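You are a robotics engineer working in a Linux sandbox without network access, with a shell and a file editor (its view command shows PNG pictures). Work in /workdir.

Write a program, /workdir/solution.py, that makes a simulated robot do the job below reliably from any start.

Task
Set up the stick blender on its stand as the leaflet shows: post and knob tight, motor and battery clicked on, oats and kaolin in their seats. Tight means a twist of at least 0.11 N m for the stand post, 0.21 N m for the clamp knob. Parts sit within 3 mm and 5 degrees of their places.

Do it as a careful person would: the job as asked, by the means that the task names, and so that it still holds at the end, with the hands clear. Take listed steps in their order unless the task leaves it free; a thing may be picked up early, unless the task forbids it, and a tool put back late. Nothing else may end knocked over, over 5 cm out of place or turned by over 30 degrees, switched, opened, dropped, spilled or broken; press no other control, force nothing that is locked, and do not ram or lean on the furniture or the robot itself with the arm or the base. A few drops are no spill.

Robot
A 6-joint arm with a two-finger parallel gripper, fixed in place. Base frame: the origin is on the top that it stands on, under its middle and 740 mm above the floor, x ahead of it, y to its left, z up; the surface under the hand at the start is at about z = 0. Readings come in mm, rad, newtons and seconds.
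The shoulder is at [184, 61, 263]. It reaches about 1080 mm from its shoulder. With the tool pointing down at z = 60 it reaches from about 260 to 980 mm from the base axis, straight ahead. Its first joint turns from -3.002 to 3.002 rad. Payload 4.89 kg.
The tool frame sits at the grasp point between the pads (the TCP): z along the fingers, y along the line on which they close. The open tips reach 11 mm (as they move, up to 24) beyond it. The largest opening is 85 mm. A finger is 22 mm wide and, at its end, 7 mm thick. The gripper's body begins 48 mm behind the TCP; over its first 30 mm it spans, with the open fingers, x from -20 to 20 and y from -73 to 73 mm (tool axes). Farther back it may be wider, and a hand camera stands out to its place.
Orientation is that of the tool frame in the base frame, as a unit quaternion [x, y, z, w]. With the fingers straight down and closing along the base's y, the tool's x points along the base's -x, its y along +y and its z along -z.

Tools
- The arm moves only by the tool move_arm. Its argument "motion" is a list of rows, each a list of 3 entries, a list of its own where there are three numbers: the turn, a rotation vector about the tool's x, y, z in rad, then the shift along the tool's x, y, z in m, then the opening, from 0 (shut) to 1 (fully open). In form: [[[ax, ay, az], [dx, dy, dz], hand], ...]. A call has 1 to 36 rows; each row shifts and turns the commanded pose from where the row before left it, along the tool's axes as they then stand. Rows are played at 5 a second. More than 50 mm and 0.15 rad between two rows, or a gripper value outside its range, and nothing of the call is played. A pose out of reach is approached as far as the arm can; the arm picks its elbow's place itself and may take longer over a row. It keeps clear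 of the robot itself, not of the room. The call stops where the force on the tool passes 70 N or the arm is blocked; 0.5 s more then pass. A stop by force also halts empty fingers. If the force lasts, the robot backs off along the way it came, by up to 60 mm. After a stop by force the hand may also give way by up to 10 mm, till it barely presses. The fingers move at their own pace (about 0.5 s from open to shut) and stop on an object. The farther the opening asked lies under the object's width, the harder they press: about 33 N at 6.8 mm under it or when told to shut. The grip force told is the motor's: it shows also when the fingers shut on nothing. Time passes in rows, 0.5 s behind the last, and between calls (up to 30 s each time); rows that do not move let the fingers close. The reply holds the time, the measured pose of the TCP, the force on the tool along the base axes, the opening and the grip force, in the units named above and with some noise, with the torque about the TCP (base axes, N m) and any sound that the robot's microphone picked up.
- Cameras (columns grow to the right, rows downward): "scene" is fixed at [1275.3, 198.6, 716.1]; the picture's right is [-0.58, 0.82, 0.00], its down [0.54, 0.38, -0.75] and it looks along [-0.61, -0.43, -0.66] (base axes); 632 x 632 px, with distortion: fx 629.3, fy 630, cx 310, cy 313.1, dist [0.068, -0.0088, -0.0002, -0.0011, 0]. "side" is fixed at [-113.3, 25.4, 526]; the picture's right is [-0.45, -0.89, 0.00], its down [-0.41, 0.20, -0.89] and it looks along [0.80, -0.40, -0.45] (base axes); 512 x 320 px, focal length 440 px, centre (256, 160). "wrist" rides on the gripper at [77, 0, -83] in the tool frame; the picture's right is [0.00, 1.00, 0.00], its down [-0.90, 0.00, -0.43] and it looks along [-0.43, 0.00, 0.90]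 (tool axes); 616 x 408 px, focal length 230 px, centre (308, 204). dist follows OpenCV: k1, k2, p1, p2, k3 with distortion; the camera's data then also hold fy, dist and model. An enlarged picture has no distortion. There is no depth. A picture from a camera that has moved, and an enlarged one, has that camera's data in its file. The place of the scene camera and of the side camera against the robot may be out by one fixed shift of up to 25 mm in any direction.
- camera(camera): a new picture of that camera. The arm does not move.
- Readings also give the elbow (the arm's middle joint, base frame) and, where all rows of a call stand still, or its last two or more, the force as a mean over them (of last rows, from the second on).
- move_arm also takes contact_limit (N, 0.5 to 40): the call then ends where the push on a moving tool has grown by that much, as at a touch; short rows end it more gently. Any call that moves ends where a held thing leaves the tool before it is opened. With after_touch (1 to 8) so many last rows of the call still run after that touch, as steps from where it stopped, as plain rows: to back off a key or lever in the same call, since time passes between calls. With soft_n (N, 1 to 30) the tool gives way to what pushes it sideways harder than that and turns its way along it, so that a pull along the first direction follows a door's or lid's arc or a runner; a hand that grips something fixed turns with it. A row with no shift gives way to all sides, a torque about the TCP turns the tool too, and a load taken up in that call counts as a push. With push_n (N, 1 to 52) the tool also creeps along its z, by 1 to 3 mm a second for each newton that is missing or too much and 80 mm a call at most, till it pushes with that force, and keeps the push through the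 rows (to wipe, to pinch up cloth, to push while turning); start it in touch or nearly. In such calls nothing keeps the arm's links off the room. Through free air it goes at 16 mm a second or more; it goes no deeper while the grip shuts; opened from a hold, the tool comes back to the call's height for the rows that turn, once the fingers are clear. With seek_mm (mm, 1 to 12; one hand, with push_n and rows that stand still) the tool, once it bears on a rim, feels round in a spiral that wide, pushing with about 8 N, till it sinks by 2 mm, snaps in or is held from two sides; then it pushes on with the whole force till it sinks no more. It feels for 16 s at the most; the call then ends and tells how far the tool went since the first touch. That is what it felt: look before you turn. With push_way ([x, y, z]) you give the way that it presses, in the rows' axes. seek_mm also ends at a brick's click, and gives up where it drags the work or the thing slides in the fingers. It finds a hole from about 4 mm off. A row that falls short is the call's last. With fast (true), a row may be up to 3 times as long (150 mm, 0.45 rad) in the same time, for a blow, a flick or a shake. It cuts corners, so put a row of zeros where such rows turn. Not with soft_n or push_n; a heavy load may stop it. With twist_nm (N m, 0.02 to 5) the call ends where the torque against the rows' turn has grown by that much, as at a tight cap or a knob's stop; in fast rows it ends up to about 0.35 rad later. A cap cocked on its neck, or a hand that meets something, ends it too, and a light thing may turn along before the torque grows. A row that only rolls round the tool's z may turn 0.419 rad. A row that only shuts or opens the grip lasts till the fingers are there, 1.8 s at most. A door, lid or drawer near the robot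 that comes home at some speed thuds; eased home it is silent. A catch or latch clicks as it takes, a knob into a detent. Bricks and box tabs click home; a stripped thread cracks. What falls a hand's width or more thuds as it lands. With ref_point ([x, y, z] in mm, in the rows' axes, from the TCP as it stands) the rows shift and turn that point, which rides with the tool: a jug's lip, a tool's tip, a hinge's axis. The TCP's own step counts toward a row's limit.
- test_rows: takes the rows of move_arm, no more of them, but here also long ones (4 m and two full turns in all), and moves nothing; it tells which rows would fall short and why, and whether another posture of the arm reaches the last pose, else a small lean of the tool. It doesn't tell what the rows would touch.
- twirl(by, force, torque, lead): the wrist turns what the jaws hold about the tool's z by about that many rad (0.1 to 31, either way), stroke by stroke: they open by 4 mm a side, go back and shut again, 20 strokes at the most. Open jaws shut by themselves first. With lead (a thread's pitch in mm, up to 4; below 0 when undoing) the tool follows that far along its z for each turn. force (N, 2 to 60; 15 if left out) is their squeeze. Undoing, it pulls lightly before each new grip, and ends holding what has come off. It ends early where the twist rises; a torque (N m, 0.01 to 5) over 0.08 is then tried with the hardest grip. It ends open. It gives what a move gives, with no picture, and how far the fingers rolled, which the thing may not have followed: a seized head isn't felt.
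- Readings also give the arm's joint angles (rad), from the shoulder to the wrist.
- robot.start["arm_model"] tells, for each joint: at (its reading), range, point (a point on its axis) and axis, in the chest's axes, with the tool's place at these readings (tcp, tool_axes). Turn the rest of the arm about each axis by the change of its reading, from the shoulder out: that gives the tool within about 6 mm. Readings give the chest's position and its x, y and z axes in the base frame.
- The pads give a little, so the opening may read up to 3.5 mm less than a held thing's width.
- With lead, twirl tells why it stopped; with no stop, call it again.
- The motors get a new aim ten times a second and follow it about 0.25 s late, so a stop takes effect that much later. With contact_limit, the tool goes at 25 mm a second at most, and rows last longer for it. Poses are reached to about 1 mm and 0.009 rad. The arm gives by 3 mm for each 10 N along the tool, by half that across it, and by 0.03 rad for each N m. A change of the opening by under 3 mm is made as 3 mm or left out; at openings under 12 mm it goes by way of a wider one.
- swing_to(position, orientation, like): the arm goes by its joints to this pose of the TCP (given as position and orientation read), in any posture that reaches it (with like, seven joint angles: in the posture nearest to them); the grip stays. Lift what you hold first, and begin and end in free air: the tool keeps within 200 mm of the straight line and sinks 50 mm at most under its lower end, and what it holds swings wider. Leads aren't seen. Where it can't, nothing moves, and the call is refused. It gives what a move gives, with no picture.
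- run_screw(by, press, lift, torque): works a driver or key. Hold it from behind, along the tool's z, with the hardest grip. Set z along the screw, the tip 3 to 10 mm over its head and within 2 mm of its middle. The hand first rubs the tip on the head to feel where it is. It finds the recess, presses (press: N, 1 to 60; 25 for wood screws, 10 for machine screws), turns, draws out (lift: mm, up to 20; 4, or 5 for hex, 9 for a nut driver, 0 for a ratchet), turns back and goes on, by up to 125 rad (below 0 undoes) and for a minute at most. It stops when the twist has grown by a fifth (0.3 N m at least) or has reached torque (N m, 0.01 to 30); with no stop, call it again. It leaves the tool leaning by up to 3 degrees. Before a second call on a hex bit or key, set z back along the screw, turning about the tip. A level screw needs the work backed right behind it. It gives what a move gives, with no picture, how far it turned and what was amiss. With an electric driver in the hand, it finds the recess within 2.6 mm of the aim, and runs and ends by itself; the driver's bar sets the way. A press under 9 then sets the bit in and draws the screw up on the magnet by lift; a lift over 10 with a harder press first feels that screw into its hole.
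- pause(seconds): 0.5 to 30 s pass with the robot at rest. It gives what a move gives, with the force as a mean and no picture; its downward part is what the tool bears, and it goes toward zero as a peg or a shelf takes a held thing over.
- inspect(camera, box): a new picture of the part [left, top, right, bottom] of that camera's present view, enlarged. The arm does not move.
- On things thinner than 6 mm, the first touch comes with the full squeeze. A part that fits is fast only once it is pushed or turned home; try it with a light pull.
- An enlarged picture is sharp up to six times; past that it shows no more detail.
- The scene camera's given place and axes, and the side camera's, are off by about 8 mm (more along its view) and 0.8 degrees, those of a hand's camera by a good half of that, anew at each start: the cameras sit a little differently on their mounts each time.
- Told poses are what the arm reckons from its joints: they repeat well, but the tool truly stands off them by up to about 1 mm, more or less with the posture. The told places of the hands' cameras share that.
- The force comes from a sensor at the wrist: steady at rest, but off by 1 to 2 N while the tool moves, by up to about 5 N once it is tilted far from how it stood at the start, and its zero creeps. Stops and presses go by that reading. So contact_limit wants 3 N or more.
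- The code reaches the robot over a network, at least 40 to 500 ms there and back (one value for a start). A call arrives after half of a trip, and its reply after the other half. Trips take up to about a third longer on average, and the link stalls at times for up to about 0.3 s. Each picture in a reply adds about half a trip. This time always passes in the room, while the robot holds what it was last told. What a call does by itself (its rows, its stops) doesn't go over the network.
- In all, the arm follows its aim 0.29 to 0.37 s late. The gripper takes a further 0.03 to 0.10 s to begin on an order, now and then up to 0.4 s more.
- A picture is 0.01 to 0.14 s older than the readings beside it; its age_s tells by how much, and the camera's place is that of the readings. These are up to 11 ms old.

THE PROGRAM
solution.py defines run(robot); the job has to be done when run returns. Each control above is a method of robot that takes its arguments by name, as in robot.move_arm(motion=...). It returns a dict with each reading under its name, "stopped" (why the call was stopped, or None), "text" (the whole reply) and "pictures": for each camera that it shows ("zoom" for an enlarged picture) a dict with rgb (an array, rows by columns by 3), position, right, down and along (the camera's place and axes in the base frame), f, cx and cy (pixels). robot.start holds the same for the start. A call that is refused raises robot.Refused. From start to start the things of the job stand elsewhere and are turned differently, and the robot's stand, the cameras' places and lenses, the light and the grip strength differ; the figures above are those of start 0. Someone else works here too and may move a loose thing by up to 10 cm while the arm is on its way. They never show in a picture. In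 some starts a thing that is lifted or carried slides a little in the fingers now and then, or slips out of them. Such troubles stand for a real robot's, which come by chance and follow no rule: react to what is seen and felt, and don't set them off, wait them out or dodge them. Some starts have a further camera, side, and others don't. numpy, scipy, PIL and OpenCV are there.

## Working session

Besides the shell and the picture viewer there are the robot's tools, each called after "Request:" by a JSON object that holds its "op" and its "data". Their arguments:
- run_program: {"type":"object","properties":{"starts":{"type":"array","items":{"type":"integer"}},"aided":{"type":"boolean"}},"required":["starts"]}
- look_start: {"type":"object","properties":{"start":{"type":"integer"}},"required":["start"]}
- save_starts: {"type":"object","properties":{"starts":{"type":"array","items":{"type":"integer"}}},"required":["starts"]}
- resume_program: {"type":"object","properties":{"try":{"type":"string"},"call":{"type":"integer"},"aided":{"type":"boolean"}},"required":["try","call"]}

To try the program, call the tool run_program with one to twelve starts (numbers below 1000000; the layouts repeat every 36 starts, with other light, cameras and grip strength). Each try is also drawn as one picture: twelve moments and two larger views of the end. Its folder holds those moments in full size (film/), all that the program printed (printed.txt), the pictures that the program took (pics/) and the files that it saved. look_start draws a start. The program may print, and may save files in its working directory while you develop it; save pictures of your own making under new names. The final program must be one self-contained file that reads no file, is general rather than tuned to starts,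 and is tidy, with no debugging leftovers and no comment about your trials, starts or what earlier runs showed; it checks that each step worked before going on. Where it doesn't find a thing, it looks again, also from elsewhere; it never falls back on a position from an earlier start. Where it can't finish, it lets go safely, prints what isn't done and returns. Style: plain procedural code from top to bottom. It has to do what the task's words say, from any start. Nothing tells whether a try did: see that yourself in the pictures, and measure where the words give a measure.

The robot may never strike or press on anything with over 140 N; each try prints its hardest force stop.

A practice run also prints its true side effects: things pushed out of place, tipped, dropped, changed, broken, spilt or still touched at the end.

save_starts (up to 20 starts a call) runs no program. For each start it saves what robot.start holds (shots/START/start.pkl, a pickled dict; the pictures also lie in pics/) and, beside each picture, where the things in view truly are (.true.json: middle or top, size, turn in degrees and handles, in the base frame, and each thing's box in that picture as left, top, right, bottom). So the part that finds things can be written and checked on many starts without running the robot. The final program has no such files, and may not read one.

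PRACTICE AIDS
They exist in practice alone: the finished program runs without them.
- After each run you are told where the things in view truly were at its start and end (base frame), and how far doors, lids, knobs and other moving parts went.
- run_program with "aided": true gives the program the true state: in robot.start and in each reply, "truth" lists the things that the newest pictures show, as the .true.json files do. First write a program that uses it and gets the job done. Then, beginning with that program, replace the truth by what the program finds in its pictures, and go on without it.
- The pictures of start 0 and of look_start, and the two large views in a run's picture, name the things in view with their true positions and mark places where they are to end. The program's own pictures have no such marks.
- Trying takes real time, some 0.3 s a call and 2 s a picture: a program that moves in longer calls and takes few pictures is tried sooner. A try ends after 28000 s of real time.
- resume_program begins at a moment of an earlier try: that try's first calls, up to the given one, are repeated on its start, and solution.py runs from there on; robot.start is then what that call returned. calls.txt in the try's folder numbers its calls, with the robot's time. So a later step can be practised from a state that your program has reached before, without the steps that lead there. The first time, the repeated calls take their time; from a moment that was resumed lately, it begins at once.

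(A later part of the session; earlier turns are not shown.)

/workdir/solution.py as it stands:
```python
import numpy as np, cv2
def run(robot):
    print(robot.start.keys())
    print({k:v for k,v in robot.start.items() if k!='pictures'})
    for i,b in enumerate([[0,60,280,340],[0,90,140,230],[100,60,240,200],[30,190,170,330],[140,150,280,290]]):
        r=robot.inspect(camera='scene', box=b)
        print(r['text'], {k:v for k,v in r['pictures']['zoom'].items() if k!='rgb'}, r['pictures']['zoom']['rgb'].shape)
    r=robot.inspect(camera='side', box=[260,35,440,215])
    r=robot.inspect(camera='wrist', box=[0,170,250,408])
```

View /tmp/m0.png

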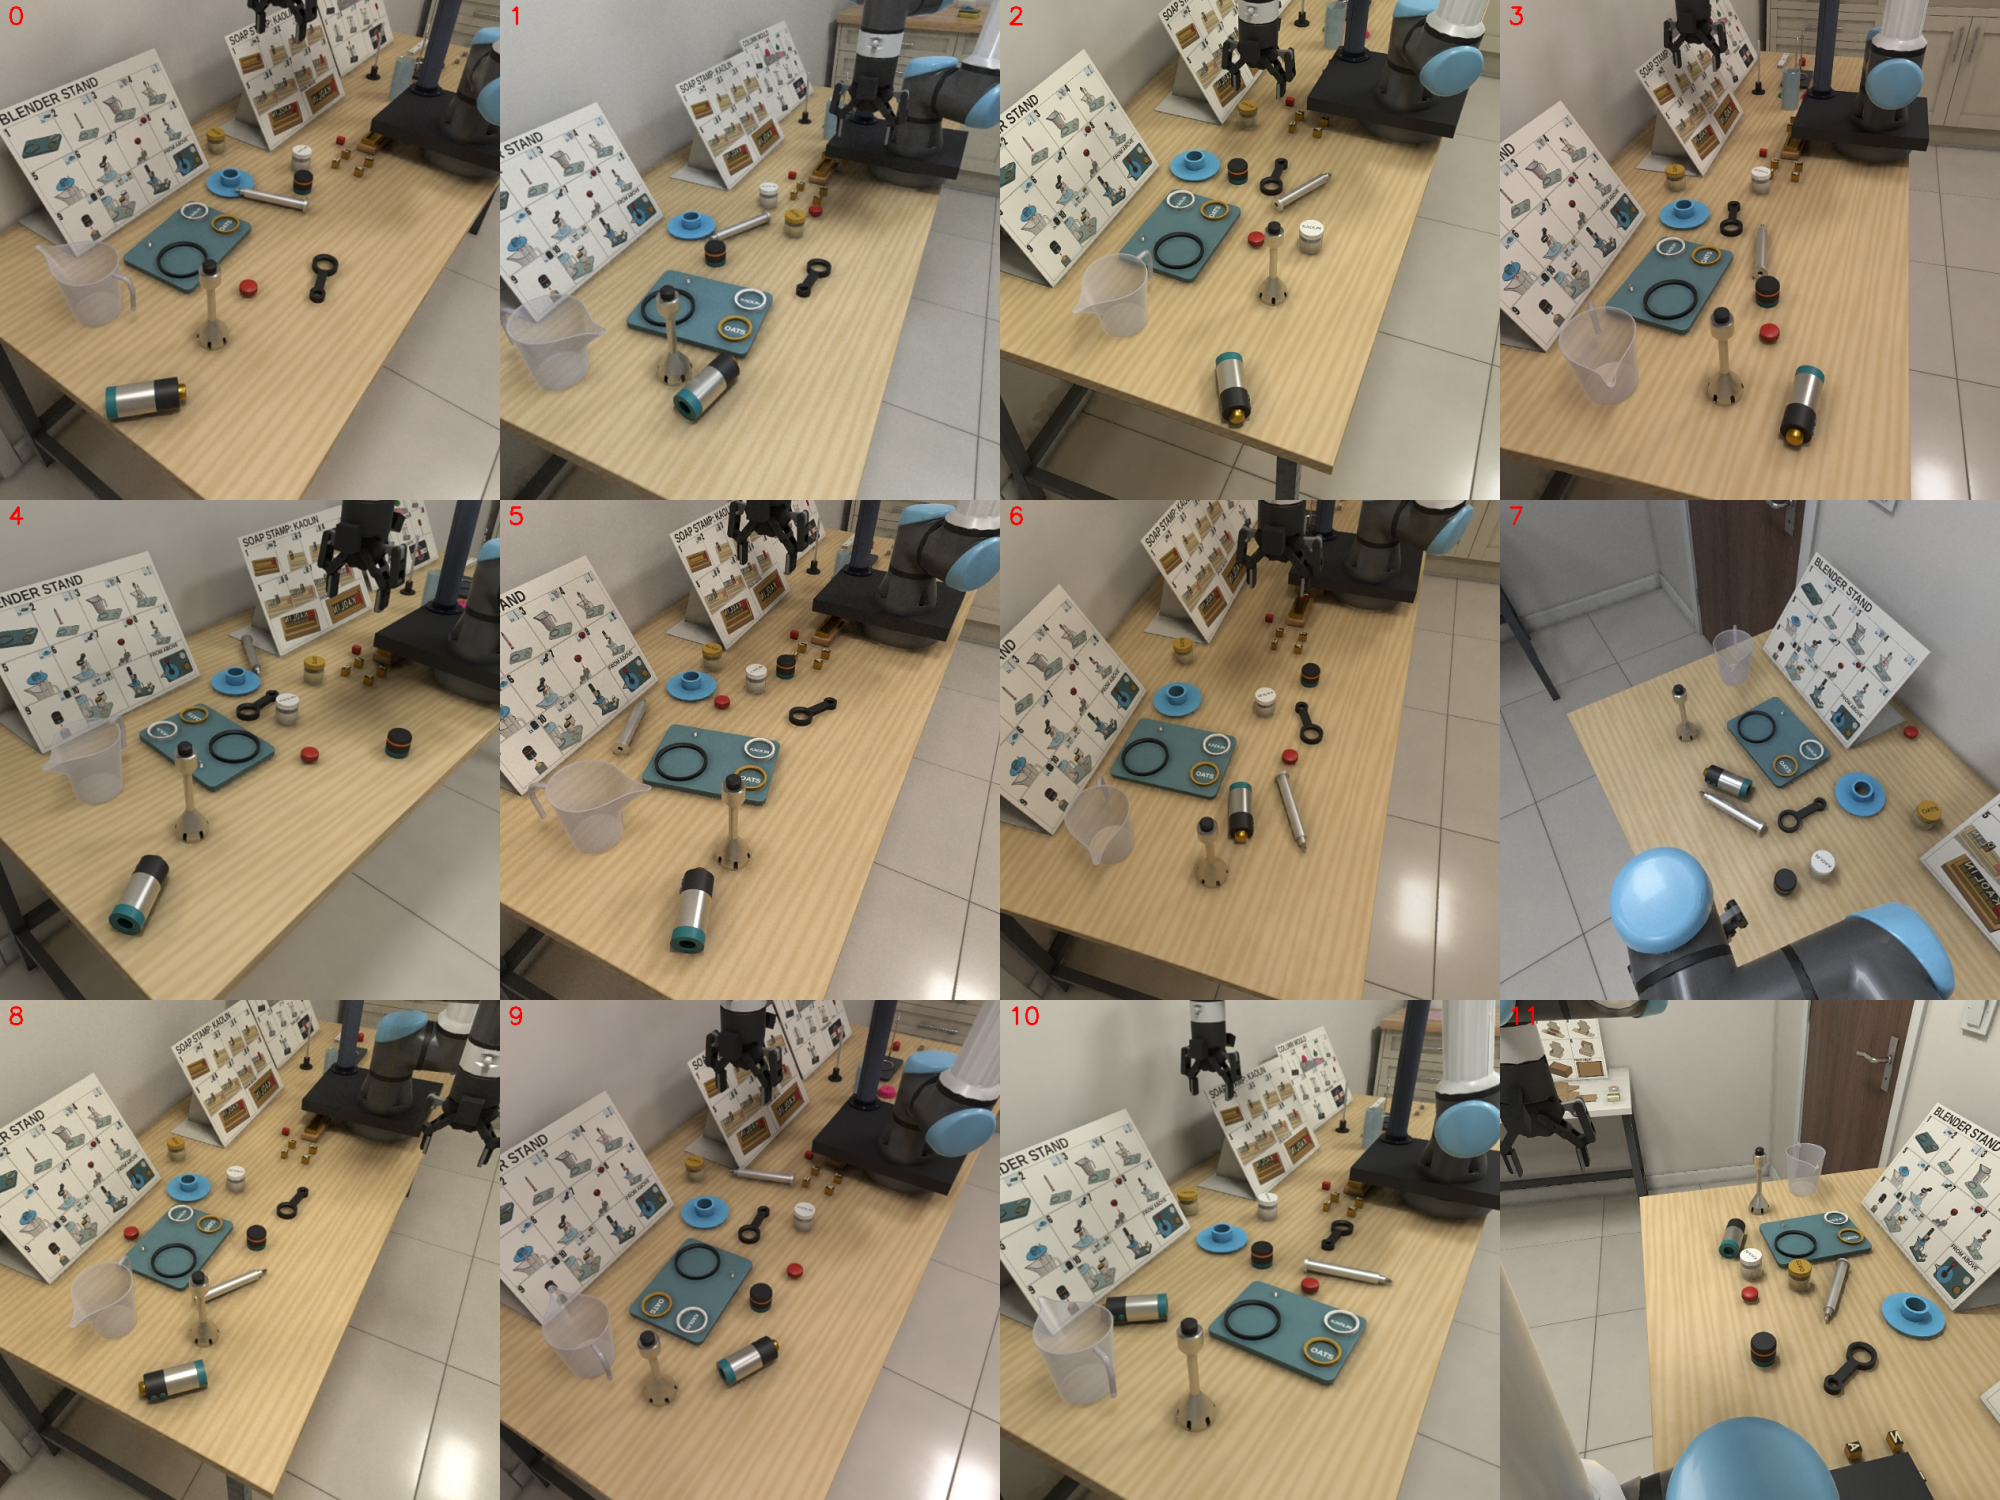

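View /tmp/m1.png

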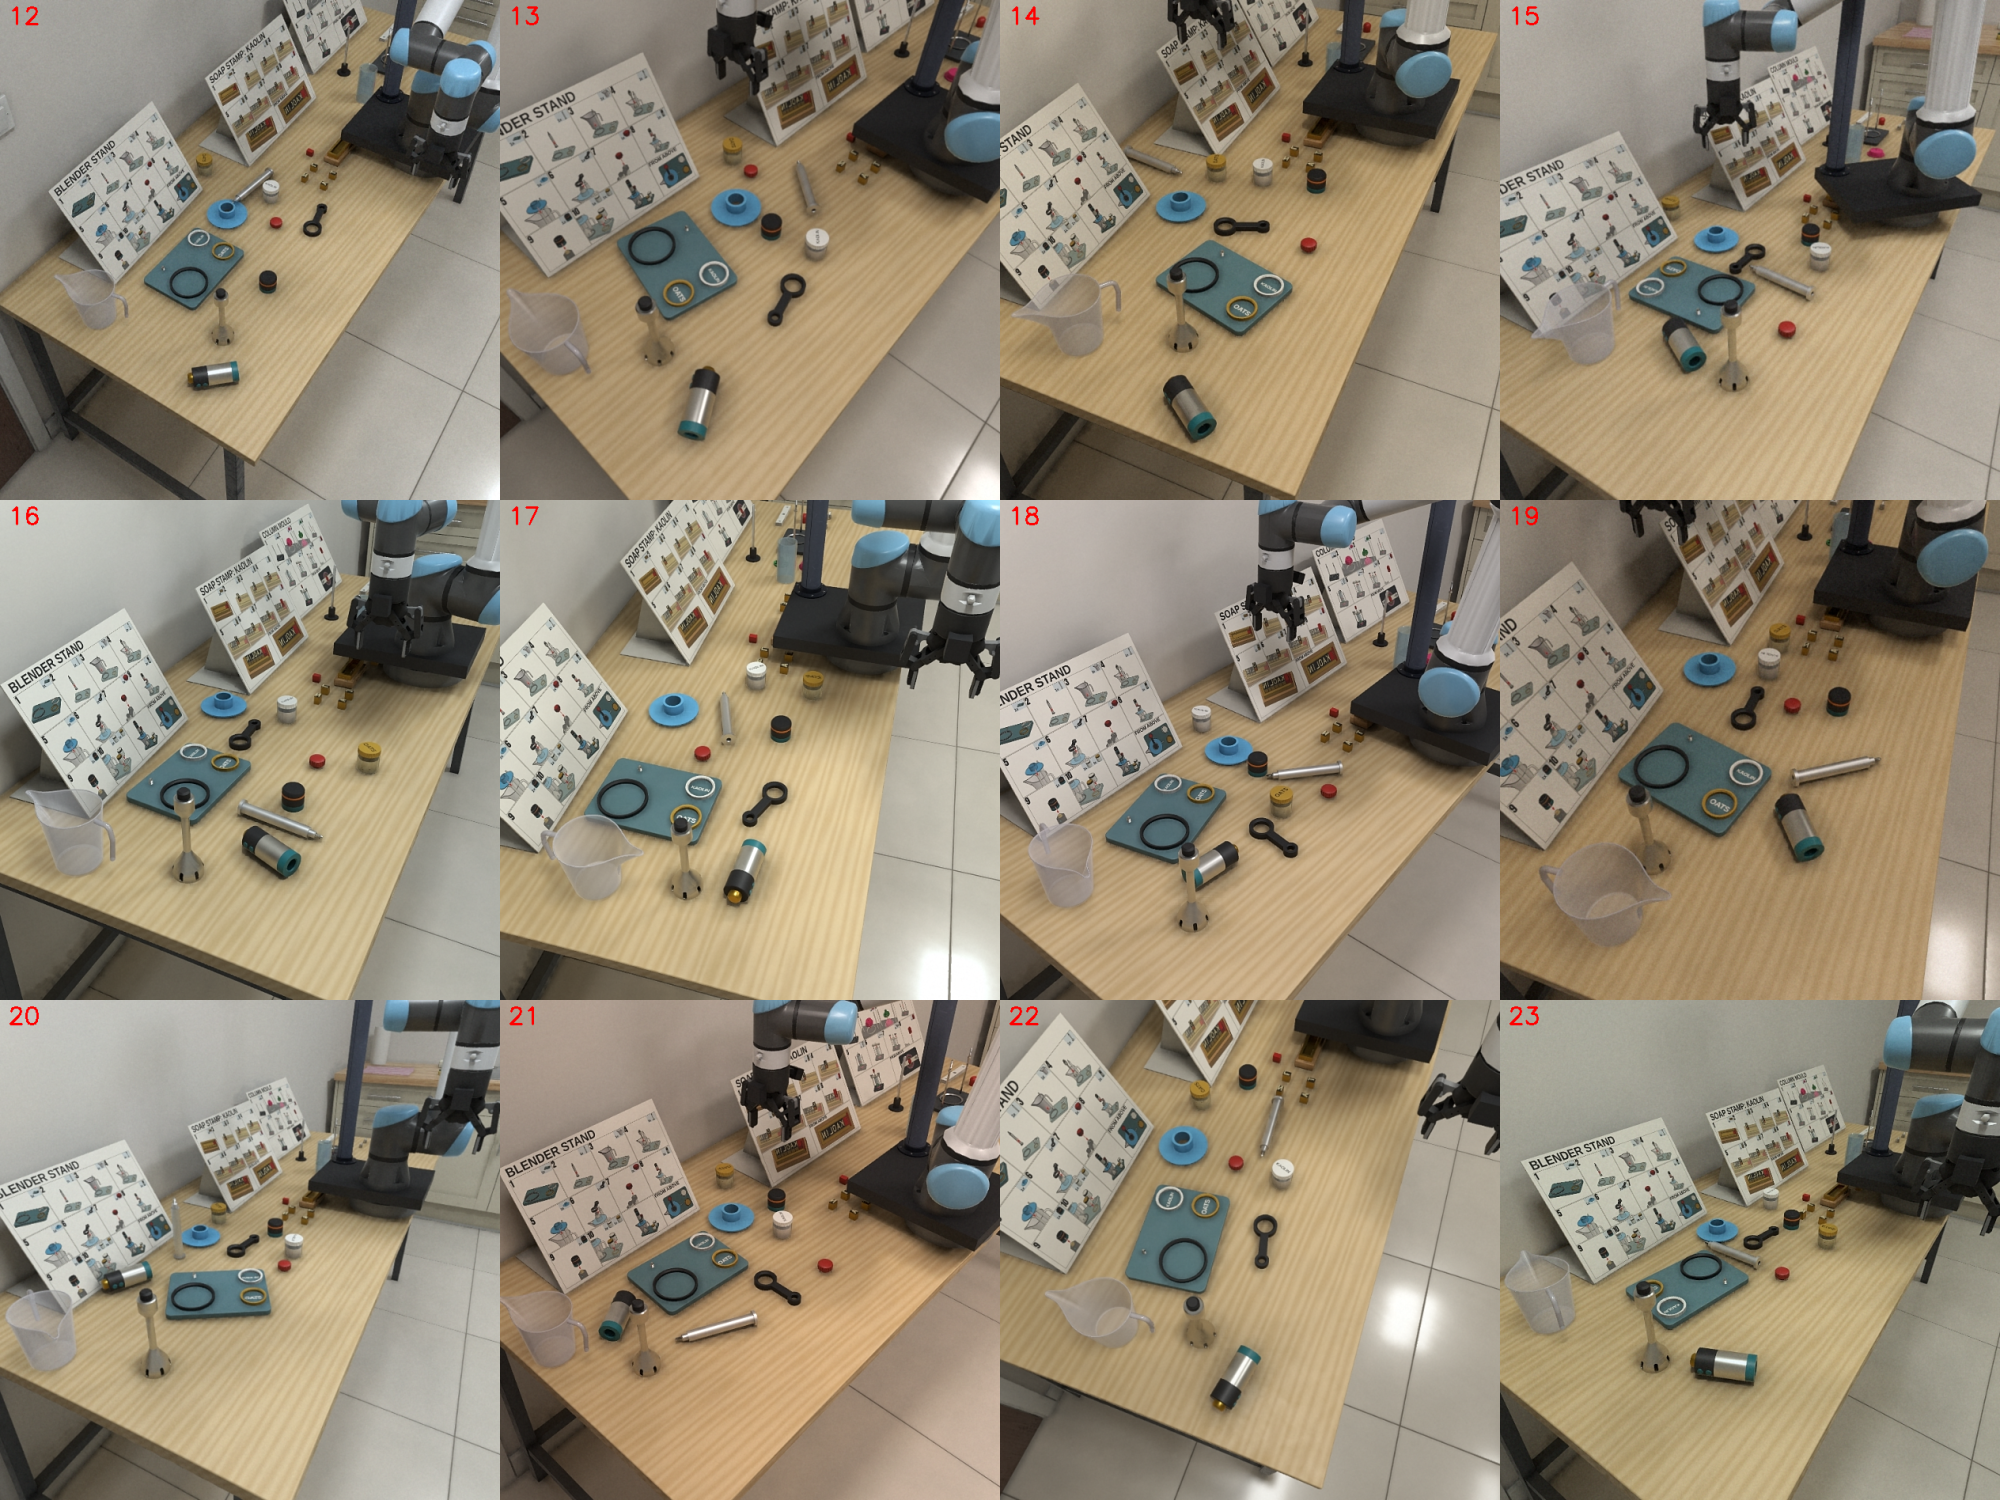

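```bash
cd /workdir; cat > /tmp/m.py <<'EOF'
import pickle, numpy as np, cv2, json
names=['blender stand base','blending jug','stand blender shaft','splash lid','holder arm','oats dose jar','kaolin dose jar','stand post','clamp knob','blender motor','battery pack']
allo={}
for s in range(24):
    d=pickle.load(open(f'shots/{s}/start.pkl','rb'))
    th={}
    for c in d['pictures']:
        for t in json.load(open(f'shots/{s}/pics/000_{c}.true.json'))['things']: th[t['name']]=t
    o=f'{s:2d} '
    for n in names:
        t=th.get(n)
        if t is None: o+='| none '; continue
        o+='|%4d %4d'%(t['centre'][0],t['centre'][1])
        if n in (names[0],names[1],names[4],names[7],names[9]): o+=' %4d'%t['yaw']
        if n in (names[7],names[9]): o+=' t%d'%t['tilt']
        elif t['tilt']: o+=' TILT%d'%t['tilt']
    print(o)
    for n,t in th.items():
        if n not in names: allo.setdefault(n,[]).append((s,t['centre'],t['size'],t['yaw']))
for n in allo: print(n,allo[n][:24] if 'leaflet' in n or 'wedge' in n else len(allo[n]))
d=pickle.load(open(f'shots/0/start.pkl','rb')); print(d.keys()); print(d['arm_model'])
d=pickle.load(open(f'shots/1/start.pkl','rb')); print(d['arm_model'])
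EOF
python3 /tmp/m.py
```

```text
 0 | 708 -347 -176| 942 -369  103| 866 -158| 479 -415| 630  -75  -70| 374 -543| 314 -317| 481 -297   18 t90| 742 -171|1025 -155  136 t90| 390 -265
 1 | 805 -249   95|1025 -381  -83| 950 -218| 551 -420| 617  -92  -93| 466 -188| 367 -296| 522 -310  -30 t92| 360 -170| 961 -147  168 t90| 647 -304
 2 | 600 -336  177| 850 -335  168| 686 -104| 377 -411| 348 -221   95| 164 -363| 536  -78| 374 -144  154 t92| 565 -184| 922  -86   30 t90| 379 -302
 3 | 700 -349  174| 950 -357 -142| 916 -179| 474 -407| 464 -294  101| 357 -471| 319 -260| 561 -203 -169 t92| 791 -135| 929  -56   -3 t90| 700 -159
 4 | 633 -282  -93| 859 -326 -164| 807 -128| 417 -412| 454 -304   94| 280 -288| 452 -225| 304 -464  145 t92| 523 -106| 947  -76 -151 t90| 385    3
 5 | 733 -187  104| 968 -269  -66| 903  -53| 530 -363| 483  -76   61| 428 -365| 461 -229| 712 -393 -159 t92| 557 -266|1018  -55 -158 t90| 369 -194
 6 | 788 -305   92|1023 -336 -152|1017 -136| 619 -370| 603  -53  118| 470 -411| 590 -158| 852  -27   29 t92| 718  -66| 891 -122   18 t90| 457  -79
 7 | 811 -332 -177|1064 -353  -33| 954 -144| 580 -413| 608 -267  179| 458 -491| 485 -224| 701 -129   26 t92| 649 -637| 767 -156   34 t90| 497 -141
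 8 | 747 -268  180| 992 -262 -171| 932  -88| 555 -363| 486  -90   85| 445 -471| 493 -254| 802  -98  148 t92| 771 -387|1052  -81  -47 t90| 659 -111
 9 | 638 -251    4| 866 -323   71| 856 -168| 430 -363| 405 -235   96| 325 -465| 345 -139| 241 -313  -74 t92| 491  -87| 731  -59  152 t90| 598 -111
10 | 655 -145   88| 915 -370   75| 884 -184| 454 -403| 317 -181  -91| 377 -549| 305 -363| 453 -106  101 t92| 529 -156| 756 -403  -55 t90| 490 -282
11 | 714 -312  -88| 951 -369   -2| 882 -216| 430 -413| 340 -240   31| 567 -224| 628 -132| 523 -289  146 t92| 552 -112| 745 -117  -23 t90| 403 -101
12 | 766 -321  179|1023 -434  103| 903 -136| 553 -362| 435 -135  101| 434 -525| 428 -292| 429 -359  -91 t90| 511 -223|1016  -86  -47 t90| 712 -126
13 | 678 -290   76| 955 -293   93| 838 -163| 476 -302| 595  -59  -76| 357 -424| 457  -89| 314 -225 -130 t92| 366 -355| 856  -34 -150 t90| 477 -195
14 | 766 -147   74|1006 -332  144| 926 -152| 566 -356| 579 -194   23| 419 -336| 392 -224| 436 -505   82 t92| 585  -32|1063  -67 -124 t90| 365  -96
15 | 237 -635 -134| 354 -850  137| 490 -601|  38 -543| 144 -488 -139|-119 -641| 211 -326| 249 -438 -143 t92| 406 -472| 398 -679 -164 t90| 103 -308
16 | 755 -313  176|1047 -381   86| 989 -184| 432 -403| 533 -290   92| 538    5| 418 -237| 803  -87   86 t92| 574  -99| 895  -71 -111 t90| 730  -92
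17 | 647 -338   89| 850 -363  -91| 818 -211| 372 -399| 600 -124 -112| 225  -99| 224 -238| 365 -273 -160 t92| 499 -286| 778 -116   -3 t90| 387 -139
18 | 658 -345 -165| 920 -336 -102| 825 -119| 395 -402| 571 -131   -9| 492 -172| 356 -525| 357 -207  -42 t92| 379 -124| 715 -169  172 t90| 410 -301
19 | 689 -283   77| 976 -279  -84| 868 -276| 395 -381| 483 -253   90| 260 -261| 360 -254| 587  -43  127 t92| 452 -171| 737  -76 -142 t90| 417  -83
20 | 700 -233  122|1019 -413 -116| 952 -222| 483 -421| 471 -283   80| 364 -428| 447 -144| 596 -416  170 t0| 523 -138| 763 -454  -28 t90| 357 -238
21 | 580 -346  175| 927 -382  112| 824 -213| 367 -411| 485 -157   -1| 267 -528| 326 -278| 669 -172  -29 t92| 358 -121| 781 -347 -148 t90| 248 -361
22 | 776 -267 -172|1002 -307   96| 958 -142| 546 -361| 723  -95  -76| 404 -373| 560 -109| 426 -182    6 t92| 554 -223|1019  -48  -11 t90| 296 -289
23 | 751 -307  -11| 988 -469   73| 951 -216| 519 -404| 476 -282   80| 405 -125| 299 -364| 591 -304   -4 t92| 595 -151| 901  -95  -65 t90| 366 -252
letter n block 17
letter l block 15
letter a block 16
lock wedge [(0, [145.0, -293.0, 11.0], [14.0, 20.0, 21.0], 180.0), (1, [195.0, -293.0, 11.0], [14.0, 20.0, 21.0], 180.0), (2, [45.0, -293.0, 11.0], [14.0, 20.0, 21.0], 180.0), (3, [145.0, -293.0, 11.0], [14.0, 20.0, 21.0], 180.0), (5, [195.0, -243.0, 11.0], [14.0, 20.0, 21.0], 180.0), (10, [95.0, -293.0, 11.0], [14.0, 20.0, 21.0], 180.0), (14, [195.0, -243.0, 11.0], [14.0, 20.0, 21.0], 180.0), (15, [-105.0, -239.0, 11.0], [14.0, 20.0, 21.0], 135.0), (18, [95.0, -293.0, 11.0], [14.0, 20.0, 21.0], 180.0), (19, [145.0, -243.0, 11.0], [14.0, 20.0, 21.0], 180.0), (21, [45.0, -293.0, 11.0], [14.0, 20.0, 21.0], 180.0)]
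letter t block 9
soap stamp leaflet [(3, [85.0, -517.0, 133.0], [420.0, 193.0, 265.0], 180.0), (10, [35.0, -517.0, 133.0], [420.0, 193.0, 265.0], 180.0), (13, [35.0, -467.0, 133.0], [420.0, 193.0, 265.0], 180.0), (14, [135.0, -467.0, 133.0], [420.0, 193.0, 265.0], 180.0), (15, [-305.0, -355.0, 133.0], [420.0, 193.0, 265.0], 135.0), (19, [85.0, -467.0, 133.0], [420.0, 193.0, 265.0], 180.0)]
blender stand leaflet [(9, [655.0, -542.0, 133.0], [420.0, 193.0, 265.0], 180.0), (10, [655.0, -592.0, 133.0], [420.0, 193.0, 265.0], 180.0), (13, [666.0, -543.0, 133.0], [420.0, 193.0, 265.0], 178.0), (19, [705.0, -542.0, 133.0], [420.0, 193.0, 265.0], 180.0)]
dict_keys(['stopped', 'text', 'time_s', 'position', 'orientation', 'force', 'torque', 'grip_width', 'gripper_force', 'joint angles', 'elbow', 'chest position', 'chest axes', 'pictures', 'arm_model'])
{'at': [-1.11282, -0.03613, 0.0, 1.86872, 1.83312, 1.57149, -1.11422], 'range': [[-2.96706, 2.96706], [-1.65806, 1.95477], [0.0, 0.0], [0.03491, 2.86234], [-1.15192, 4.76475], [-2.96706, 2.96706], [-3.05433, 3.05433]], 'point': [[60.0, 0.0, 0.0], [183.8, 61.0, 0.0], [183.8, 61.0, 0.0], [59.5, 16.9, 424.8], [226.9, -322.8, 323.3], [340.8, -266.6, 323.3], [385.0, -356.4, 223.4]], 'axis': [[0.0, 0.0, 1.0], [0.897, 0.4421, 0.0], [0.0, 0.0, 0.0], [0.897, 0.4421, 0.0], [-0.897, -0.4421, 0.0], [-0.4421, 0.897, -0.0005], [-0.0004, -0.0008, -1.0]], 'slides': [False, False, False, False, False, False, False], 'tcp': [384.9, -356.5, 81.3], 'tool_axes': [[-1.0, -0.0013, 0.0004], [-0.0013, 1.0, -0.0008], [-0.0004, -0.0008, -1.0]]}
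{'at': [-0.50649, -0.18937, 0.0, 2.22215, 2.03593, 1.57045, -0.51243], 'range': [[-2.96706, 2.96706], [-1.65806, 1.95477], [0.0, 0.0], [0.03491, 2.86234], [-1.15192, 4.76475], [-2.96706, 2.96706], [-3.05433, 3.05433]], 'point': [[60.0, 0.0, 0.0], [126.9, 120.7, 0.0], [126.9, 120.7, 0.0], [-6.5, 44.9, 417.4], [300.3, -125.3, 242.7], [361.9, -14.2, 242.7], [449.6, -62.9, 143.0]], 'axis': [[0.0, 0.0, 1.0], [0.4851, 0.8745, 0.0], [0.0, 0.0, 0.0], [0.4851, 0.8745, 0.0], [-0.4851, -0.8745, 0.0], [-0.8745, 0.4851, -0.0031], [0.0028, -0.0013, -1.0]], 'slides': [False, False, False, False, False, False, False], 'tcp': [450.0, -63.0, 1.0], 'tool_axes': [[-1.0, -0.006, -0.0028], [-0.006, 1.0, -0.0013], [0.0028, -0.0013, -1.0]]}
```

Request:
{"op": "look_start", "data": {"start": 20}}

```text
time_s: 0.0
position: [397.4, 174.2, 334.5]
orientation: [0.0, 1.0, 0.0, 0.001]
force: [0.0, 0.0, 0.0]
torque: [0.0, 0.0, 0.0]
grip_width: 85.2
gripper_force: 0.1
joint angles: [0.117, -0.3, 0.0, 2.11, 1.81, 1.571, 0.117]
elbow: [-65.8, -8.0, 669.0]
chest position: [-0.0, -0.0, 263.0]
chest axes: [[1.0, 0.0, 0.0], [0.0, 1.0, 0.0], [0.0, 0.0, 1.0]]
pictures: runs/004_start20/pics/000_scene.png, runs/004_start20/pics/000_wrist.png, runs/004_start20/pics/000_side.png
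```

View /workdir/runs/004_start20/pics/000_scene.png

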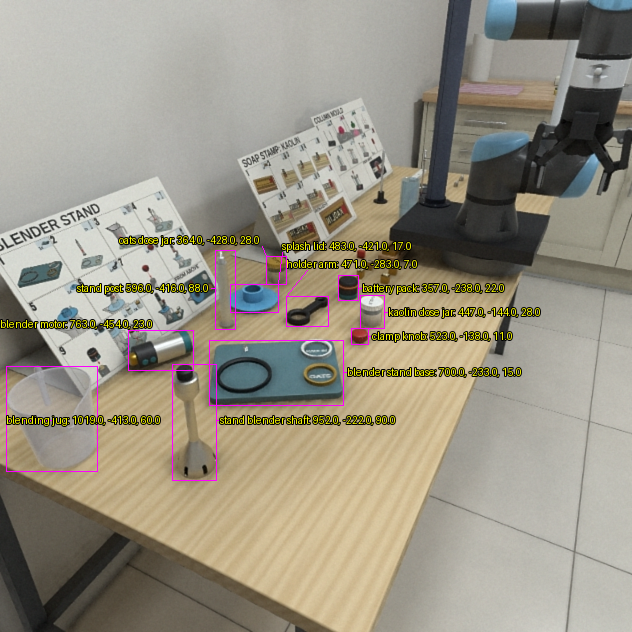

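View /workdir/runs/002_start0/film.png

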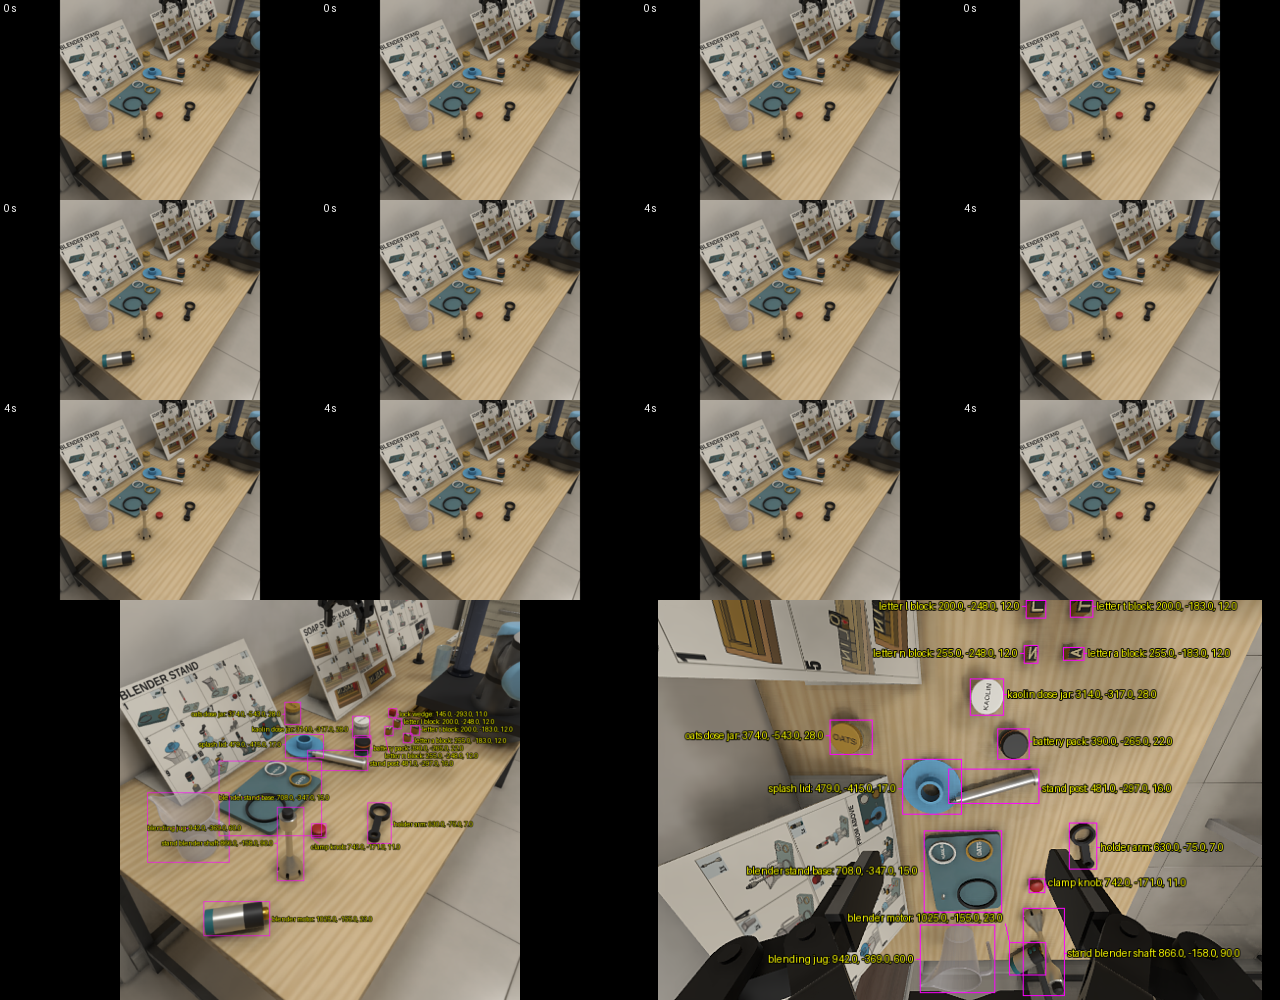

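```bash
mkdir -p /workdir/dev && cd /workdir/dev && cat > x_core.py <<'EOF'
import numpy as np, cv2, time, pickle
from scipy.spatial.transform import Rotation as Rot
np.set_printoptions(precision=2, suppress=True, linewidth=160)
S={}
UP=np.array([0,0,1.])
def unit(v): v=np.asarray(v,float); return v/np.linalg.norm(v)
def rotv(v): return Rot.from_rotvec(np.asarray(v,float)).as_matrix()
def rz(a): return rotv([0,0,a])
def note(r):
    if 'position' in r:
        S['p']=np.array(r['position'],float); S['R']=Rot.from_quat(r['orientation']).as_matrix(); S['r']=r
    return r
def down(yaw): return rz(yaw)@np.diag([-1.,1,-1])
def rows_to(p0,R0,p1,R1,hand,step=45,astep=.14):
    w=Rot.from_matrix(R0.T@R1).as_rotvec()
    n=max(1,int(np.ceil(max(np.linalg.norm(p1-p0)/step,np.linalg.norm(w)/astep))))
    out=[]
    for i in range(n):
        Ri=R0@rotv(w*i/n)
        out.append([list(map(float,w/n)),list(map(float,Ri.T@(p1-p0)/n/1000)),float(hand)])
    return out
def go(p,R=None,hand=None,step=45,astep=.14,show=False,still=0,**kw):
    if hand is not None: S['hand']=hand
    p=np.asarray(p,float); R=S['R'] if R is None else R
    rows=rows_to(S['p'],S['R'],p,R,S['hand'],step,astep)+[[[0,0,0],[0,0,0],S['hand']]]*still
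    for i in range(0,len(rows),36):
        r=note(S['robot'].move_arm(motion=rows[i:i+36],**kw))
        if r['stopped']: break
    if show or r['stopped']: rep('go')
    return r
def rep(tag):
    r=S['r']
    extra=[l for l in r['text'].split('\n') if not l.startswith(('time_s','position','orientation','force:','torque','grip_w','gripper_f','joint a','elbow','chest'))]
    print(tag,'t',r['time_s'],'p',S['p'],'z',S['R'][:,2].round(3),'F',r['force'],'T',r['torque'],'w',r['grip_width'],r['gripper_force'],'stop',r['stopped'],extra)
def grip(h,n=1):
    S['hand']=h
    return note(S['robot'].move_arm(motion=[[[0,0,0],[0,0,0],h]]*n))
def begin(robot):
    S['robot']=robot; note(robot.start); S['hand']=min(1,robot.start['grip_width']/85)
    S['truth']={t['name']:t for t in robot.start.get('truth',[])}
def proj(c,P):
    d=np.asarray(P,float)-c['position']
    z=d@c['along']
    return np.stack([c['cx']+c['f']*(d@c['right'])/z,c['cy']+c['f']*(d@c['down'])/z],-1)
CAMP=np.array([77,0,-83.]); CAMA=unit([-.4308,0,.9025]); CAMD=unit([-.9025,0,-.4308])
def wristcam():
    return dict(position=S['p']+S['R']@CAMP,right=S['R'][:,1],down=S['R']@CAMD,along=S['R']@CAMA,f=230.1,cx=308,cy=204)
def zoom(P,rad,cam='wrist'):
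    c=wristcam() if cam=='wrist' else S['robot'].start['pictures'][cam]
    W,H=(616,408) if cam=='wrist' else c['rgb'].shape[1::-1]
    u=proj(c,P); h=c['f']*rad/((np.asarray(P)-c['position'])@c['along']); w=h*W/H
    u=np.clip(u,[w,h],[W-w,H-h])
    r=S['robot'].inspect(camera=cam,box=[int(max(0,u[0]-w)),int(max(0,u[1]-h)),int(min(W,u[0]+w)),int(min(H,u[1]+h))])
    return r
def view(P,dist,az,tilt):
    """camera looks at P; tool leans by tilt toward az"""
    R=rz(az)@rotv([0,-tilt,0])@down(0)
    d=R@unit([-.1,0,1])
    return np.asarray(P)-d*dist-R@CAMP,R
EOF
cat > e1.py <<'EOF'
def run(robot):
    begin(robot); T=S['truth']
    t=time.time(); r=go(S['p']+[0,0,60],show=True); print(time.time()-t,list(r['pictures']),r['text'])
    p=S['p']+[100,0,0];R=down(.6)
    go(p,R,show=True); print(S['p']-p,Rot.from_matrix(S['R'].T@R).as_rotvec()*1000)
    for n,rad in [('holder arm',70),('stand post',100),('battery pack',40),('splash lid',70),('clamp knob',30),('kaolin dose jar',45),('blender stand base',130),('stand blender shaft',110),('blending jug',115),('blender motor',70)]:
        P=np.array(T[n]['centre'])
        az=np.arctan2(P[1],P[0]-60)
        for tilt in (0,.8):
            p,R=view(P,380 if tilt==0 else 420,az,tilt)
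            if P[0]<450 and tilt: p,R=view(P,420,az-1.0,tilt)
            if P[0]>800 and not tilt: p,R=view(P,380,az,.15)
            go(p,R)
            r=zoom(P,rad); print(n,tilt,S['p']-p,r['text'],S['r']['joint angles'],S['p'],S['r']['orientation'])
EOF
cat x_core.py e1.py > ../solution.py
```

```text
(no output)
```

Request:
{"op": "run_program", "data": {"starts": [2], "aided": true}}

```text
start 2: the program ran to its end; ended at 66 s after 42 calls; force stops 0; side effects: none; picture: runs/005_start2/film.png
truly, at the start (base frame, mm): blender stand base middle [600.0, -336.0, 15.0], turned 177.0 degrees; blending jug middle [850.0, -335.0, 60.0], turned 168.0 degrees; stand blender shaft middle [686.0, -104.0, 90.0], turned 143.0 degrees; splash lid middle [377.0, -411.0, 17.0], turned 178.0 degrees; holder arm middle [348.0, -221.0, 7.0], turned 95.0 degrees; oats dose jar middle [164.0, -363.0, 28.0], turned 73.0 degrees; kaolin dose jar middle [536.0, -78.0, 28.0], turned 101.0 degrees; stand post middle [374.0, -144.0, 13.0], turned 154.0 degrees; clamp knob middle [565.0, -184.0, 11.0], turned -49.0 degrees; blender motor middle [922.0, -86.0, 23.0], turned 30.0 degrees; battery pack middle [379.0, -302.0, 22.0], turned 59.0 degrees; letter n block middle [155.0, -248.0, 12.0], turned -90.0 degrees; letter a block middle [155.0, -183.0, 12.0], turned 180.0 degrees; letter l block middle [100.0, -248.0, 12.0], turned 0.0 degrees; letter t block middle [100.0, -183.0, 12.0], turned 180.0 degrees; lock wedge middle [45.0, -293.0, 11.0], turned 180.0 degrees
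truly, at the end (base frame, mm): blender stand base middle [600.0, -336.0, 15.0], turned 177.0 degrees; blending jug middle [850.0, -335.0, 60.0], turned 168.0 degrees; stand blender shaft middle [686.0, -104.0, 90.0], turned 143.0 degrees; splash lid middle [377.0, -411.0, 17.0], turned 178.0 degrees; holder arm middle [348.0, -221.0, 7.0], turned 95.0 degrees; oats dose jar middle [164.0, -363.0, 28.0], turned 73.0 degrees; kaolin dose jar middle [536.0, -78.0, 28.0], turned 101.0 degrees; stand post middle [374.0, -144.0, 13.0], turned 154.0 degrees; clamp knob middle [565.0, -184.0, 11.0], turned -49.0 degrees; blender motor middle [922.0, -86.0, 23.0], turned 30.0 degrees; battery pack middle [379.0, -302.0, 22.0], turned 59.0 degrees
.169, 0.0, 1.733, 1.899, 1.571, -0.237] [ 400.1 -442.3  311.9] [0.444, 0.896, 0.002, -0.001]
splash lid 0.8 [-0.55  0.34 -0.89] 5.01 times; it has an f, cx and cy of its own [-0.4, 0.063, 0.0, 2.203, 2.332, 2.372, 1.48] [ 449.  -207.5  274.7] [0.751, 0.533, -0.318, 0.227]
clamp knob 0 [-0.12 -0.68 -0.31] 10.44 times; it has an f, cx and cy of its own [-0.583, 0.216, 0.0, 1.695, 1.913, 1.574, -0.232] [ 601.7 -198.1  305.8] [0.175, 0.985, -0.002, 0.001]
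clamp knob 0.8 [ 30.29 -10.35   5.41] 11.33 times; it has an f, cx and cy of its own [-1.087, -0.777, 0.0, 2.765, 2.548, 1.124, -0.607] [ 392.6 -120.5  275. ] [0.163, 0.925, -0.061, 0.337]
kaolin dose jar 0 [0.43 0.24 0.29] 7.00 times; it has an f, cx and cy of its own [-0.422, 0.077, 0.0, 1.806, 1.878, 1.571, -0.258] [575.1 -84.1 323.4] [0.082, 0.997, 0.001, -0.003]
kaolin dose jar 0.8 [40.38 -7.68  5.01] 7.42 times; it has an f, cx and cy of its own [-1.208, -1.244, 0.0, 2.704, 1.84, 0.995, -0.93] [363.5 -50.8 291.6] [0.077, 0.94, -0.026, 0.332]
blender stand base 0 [ 0.53  0.7  -1.51] 2.44 times; it has an f, cx and cy of its own [-0.754, 0.447, 0.0, 1.368, 1.808, 1.576, -0.195] [ 633.8 -356.   308.6] [0.276, 0.961, 0.0, -0.005]
blender stand base 0.8 [-0.54 -1.07 -1.09] 2.68 times; it has an f, cx and cy of its own [-1.141, -0.309, 0.0, 2.726, 3.131, 1.159, -0.428] [ 416.3 -223.1  272.5] [0.253, 0.884, -0.106, 0.378]
stand blender shaft 0 [-0.16  1.82 -1.91] 2.88 times; it has an f, cx and cy of its own [-0.361, 0.412, 0.0, 1.227, 1.634, 1.574, -0.197] [ 724.5 -108.6  383.2] [0.082, 0.997, -0.001, -0.004]
stand blender shaft 0.8 [ 0.11 -1.15 -0.29] 3.16 times; it has an f, cx and cy of its own [-0.75, -0.55, 0.0, 2.585, 2.751, 1.159, -0.433] [473.3 -69.8 348.3] [0.074, 0.916, -0.032, 0.392]
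blending jug 0 [-0.07 -0.09 -2.56] 2.74 times; it has an f, cx and cy of its own [-0.564, 0.846, 0.0, 0.634, 1.62, 1.552, -0.162] [ 845.  -333.   355.1] [0.199, 0.977, -0.016, 0.07]
blending jug 0.8 [ 1.21 -1.42 -0.79] 3.02 times; it has an f, cx and cy of its own [-0.693, 0.209, 0.0, 2.096, 3.084, 1.36, -0.208] [ 652.6 -252.2  317.8] [0.182, 0.903, -0.077, 0.382]
blender motor 0 [-0.87 -0.53  2.14] 4.53 times; it has an f, cx and cy of its own [-0.265, 0.855, 0.0, 0.702, 1.709, 1.539, -0.159] [915.8 -86.  322.8] [0.052, 0.996, 0.0, 0.077]
blender motor 0.8 [ 0.46 -0.02 -0.29] 4.97 times; it has an f, cx and cy of its own [-0.382, 0.293, 0.0, 2.108, 3.18, 1.372, -0.204] [707.8 -64.6 281.3] [0.045, 0.92, -0.021, 0.388]
```

```bash
cd /workdir; d=$(ls -d runs/* | tail -1); ls $d/pics | tr '\n' ' '; cat $d/printed.txt | cut -c1-300
```

```text
000_scene.json 000_scene.png 000_side.json 000_side.png 000_wrist.json 000_wrist.png 005_zoom.json 005_zoom.png 007_zoom.json 007_zoom.png 010_zoom.json 010_zoom.png 012_zoom.json 012_zoom.png 015_zoom.json 015_zoom.png 017_zoom.json 017_zoom.png 020_zoom.json 020_zoom.png 022_zoom.json 022_zoom.png 025_zoom.json 025_zoom.png 027_zoom.json 027_zoom.png 030_zoom.json 030_zoom.png 032_zoom.json 032_zoom.png 035_zoom.json 035_zoom.png 037_zoom.json 037_zoom.png 040_zoom.json 040_zoom.png 042_zoom.json 042_zoom.png 045_zoom.json 045_zoom.png 047_zoom.json 047_zoom.png 050_zoom.json 050_zoom.png 052_zoom.json 052_zoom.png go t 1.2 p [ 381.9 -251.6  303.8] z [ 0.  0. -1.] F [0.5, 0.6, -0.2] T [-0.08, 0.06, 0.0] w 85.1 0.1 stop None ["joints allow a turn about the tool's z of: [4.014, -1.92]"]
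0.7482037544250488 [] time_s: 1.2
position: [381.9, -251.6, 303.8]
orientation: [0.001, 1.0, 0.0, 0.0]
force: [0.5, 0.6, -0.2]
torque: [-0.08, 0.06, 0.0]
grip_width: 85.1
gripper_force: 0.1
joint angles: [-0.998, -0.195, 0.0, 2.115, 1.92, 1.571, -0.997]
elbow: [21.0, 73.1, 680.1]
joints allow a turn about the tool's z of: [4.014, -1.92]
chest position: [0.0, 0.0, 262.9]
chest axes: [[1.0, 0.0, 0.0], [0.0, 1.0, 0.0], [0.0, 0.0, 1.0]]
go t 3.1 p [ 481.6 -251.2  303.7] z [-0.  0. -1.] F [-0.1, 0.6, 0.4] T [-0.07, -0.04, 0.01] w 85.1 0.0 stop None ["joints allow a turn about the tool's z of: [4.363, -1.571]"]
[-0.3  0.4 -0.1] [ 3.09 -3.23 -1.39]
holder arm 0 [-0.39 -0.54 -0.41] 4.48 times; it has an f, cx and cy of its own [-1.0, -0.215, 0.0, 2.136, 1.929, 1.564, -0.344] [ 378.7 -245.4  301.7] [0.321, 0.947, 0.001, 0.004]
holder arm 0.8 [ 0.06 -0.47  1.31] 4.98 times; it has an f, cx and cy of its own [0.101, -0.194, 0.0, 2.382, 1.998, 2.36, 1.834] [366.1  -6.5 266.9] [0.677, 0.623, -0.289, 0.266]
stand post 0 [ 0.08 -0.16 -2.31] 3.16 times; it has an f, cx and cy of its own [-0.789, -0.26, 0.0, 2.155, 1.887, 1.566, -0.358] [ 409.7 -160.5  305.8] [0.214, 0.977, 0.004, -0.002]
stand post 0.8 [ 0.08  0.41 -0.09] 3.50 times; it has an f, cx and cy of its own [0.368, -0.229, 0.0, 2.382, 1.927, 2.353, 1.89] [343.8  70.  271.5] [0.602, 0.695, -0.257, 0.298]
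battery pack 0 [-1.76 -1.46 -2.61] 7.90 times; it has an f, cx and cy of its own [-1.047, -0.021, 0.0, 1.93, 1.901, 1.569, -0.29] [ 405.7 -330.4  314.5] [0.37, 0.929, 0.003, -0.003]
battery pack 0.8 [ 0.84  0.45 -0.49] 8.68 times; it has an f, cx and cy of its own [-0.136, -0.087, 0.0, 2.293, 2.152, 2.372, 1.648] [420.  -89.6 280.1] [0.709, 0.587, -0.301, 0.249]
splash lid 0 [-0.83 -0.27 -0.21] 4.53 times; it has an f, cx and cy of its own [-1.157, 0.169, 0.0, 1.733, 1.899, 1.571, -0.237] [ 400.1 -442.3  311.9] [0.444, 0.896, 0.002, -0.001]
splash lid 0.8 [-0.55  0.34 -0.89] 5.01 times; it has an f, cx and cy of its own [-0.4, 0.063, 0.0, 2.203, 2.332, 2.372, 1.48] [ 449.  -207.5  274.7] [0.751, 0.533, -0.318, 0.227]
clamp knob 0 [-0.12 -0.68 -0.31] 10.44 times; it has an f, cx and cy of its own [-0.583, 0.216, 0.0, 1.695, 1.913, 1.574, -0.232] [ 601.7 -198.1  305.8] [0.175, 0.985, -0.002, 0.001]
clamp knob 0.8 [ 30.29 -10.35   5.41] 11.33 times; it has an f, cx and cy of its own [-1.087, -0.777, 0.0, 2.765, 2.548, 1.124, -0.607] [ 392.6 -120.5  275. ] [0.163, 0.925, -0.061, 0.337]
kaolin dose jar 0 [0.43 0.24 0.29] 7.00 times; it has an f, cx and cy of its own [-0.422, 0.077, 0.0, 1.806, 1.878, 1.571, -0.258] [575.1 -84.1 323.4] [0.082, 0.997, 0.001, -0.003]
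kaolin dose jar 0.8 [40.38 -7.68  5.01] 7.42 times; it has an f, cx and cy of its own [-1.208, -1.244, 0.0, 2.704, 1.84, 0.995, -0.93] [363.5 -50.8 291.6] [0.077, 0.94, -0.026, 0.332]
blender stand base 0 [ 0.53  0.7  -1.51] 2.44 times; it has an f, cx and cy of its own [-0.754, 0.447, 0.0, 1.368, 1.808, 1.576, -0.195] [ 633.8 -356.   308.6] [0.276, 0.961, 0.0, -0.005]
blender stand base 0.8 [-0.54 -1.07 -1.09] 2.68 times; it has an f, cx and cy of its own [-1.141, -0.309, 0.0, 2.726, 3.131, 1.159, -0.428] [ 416.3 -223.1  272.5] [0.253, 0.884, -0.106, 0.378]
stand blender shaft 0 [-0.16  1.82 -1.91] 2.88 times; it has an f, cx and cy of its own [-0.361, 0.412, 0.0, 1.227, 1.634, 1.574, -0.197] [ 724.5 -108.6  383.2] [0.082, 0.997, -0.001, -0.004]
stand blender shaft 0.8 [ 0.11 -1.15 -0.29] 3.16 times; it has an f, cx and cy of its own [-0.75, -0.55, 0.0, 2.585, 2.751, 1.159, -0.433] [473.3 -69.8 348.3] [0.074, 0.916, -0.032, 0.392]
blending jug 0 [-0.07 -0.09 -2.56] 2.74 times; it has an f, cx and cy of its own [-0.564, 0.846, 0.0, 0.634, 1.62, 1.552, -0.162] [ 845.  -333.   355.1] [0.199, 0.977, -0.016, 0.07]
blending jug 0.8 [ 1.21 -1.42 -0.79] 3.02 times; it has an f, cx and cy of its own [-0.693, 0.209, 0.0, 2.096, 3.084, 1.36, -0.208] [ 652.6 -252.2  317.8] [0.182, 0.903, -0.077, 0.382]
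blender motor 0 [-0.87 -0.53  2.14] 4.53 times; it has an f, cx and cy of its own [-0.265, 0.855, 0.0, 0.702, 1.709, 1.539, -0.159] [915.8 -86.  322.8] [0.052, 0.996, 0.0, 0.077]
blender motor 0.8 [ 0.46 -0.02 -0.29] 4.97 times; it has an f, cx and cy of its own [-0.382, 0.293, 0.0, 2.108, 3.18, 1.372, -0.204] [707.8 -64.6 281.3] [0.045, 0.92, -0.021, 0.388]
```

```bash
cd /workdir; cat > dev/mont.py <<'EOF'
import sys, cv2, numpy as np
# usage: mont.py out cols width files...
out,cols,w=sys.argv[1],int(sys.argv[2]),int(sys.argv[3]); fs=sys.argv[4:]
ims=[]
for f in fs:
    im=cv2.imread(f); im=cv2.resize(im,(w,int(im.shape[0]*w/im.shape[1])),interpolation=cv2.INTER_AREA)
    cv2.putText(im,f.split('/')[-1][:-4],(4,14),0,.45,(0,0,255),1); ims.append(im)
rows=[]
for i in range(0,len(ims),cols):
    r=ims[i:i+cols]; h=max(x.shape[0] for x in r)
    r=[np.pad(x,((0,h-x.shape[0]),(0,0),(0,0))) for x in r]+[np.zeros((h,w,3),np.uint8)]*(cols-len(r))
    rows.append(np.hstack(r))
cv2.imwrite(out,np.vstack(rows))
EOF
d=runs/005_start2/pics; f=($d/*zoom.png); python3 dev/mont.py /tmp/a.png 3 616 ${f[@]:0:12}; python3 dev/mont.py /tmp/b.png 2 616 ${f[@]:12:8}; cat $d/005_zoom.json
```

```text
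{"position": [316.3, -199.2, 383.6], "right": [0.6095, 0.7929, 0.0037], "down": [0.7119, -0.5493, 0.4376], "along": [0.349, -0.2641, -0.8992], "f": 1031.7, "cx": 312.5, "cy": 582.9, "age_s": 0.049}
```

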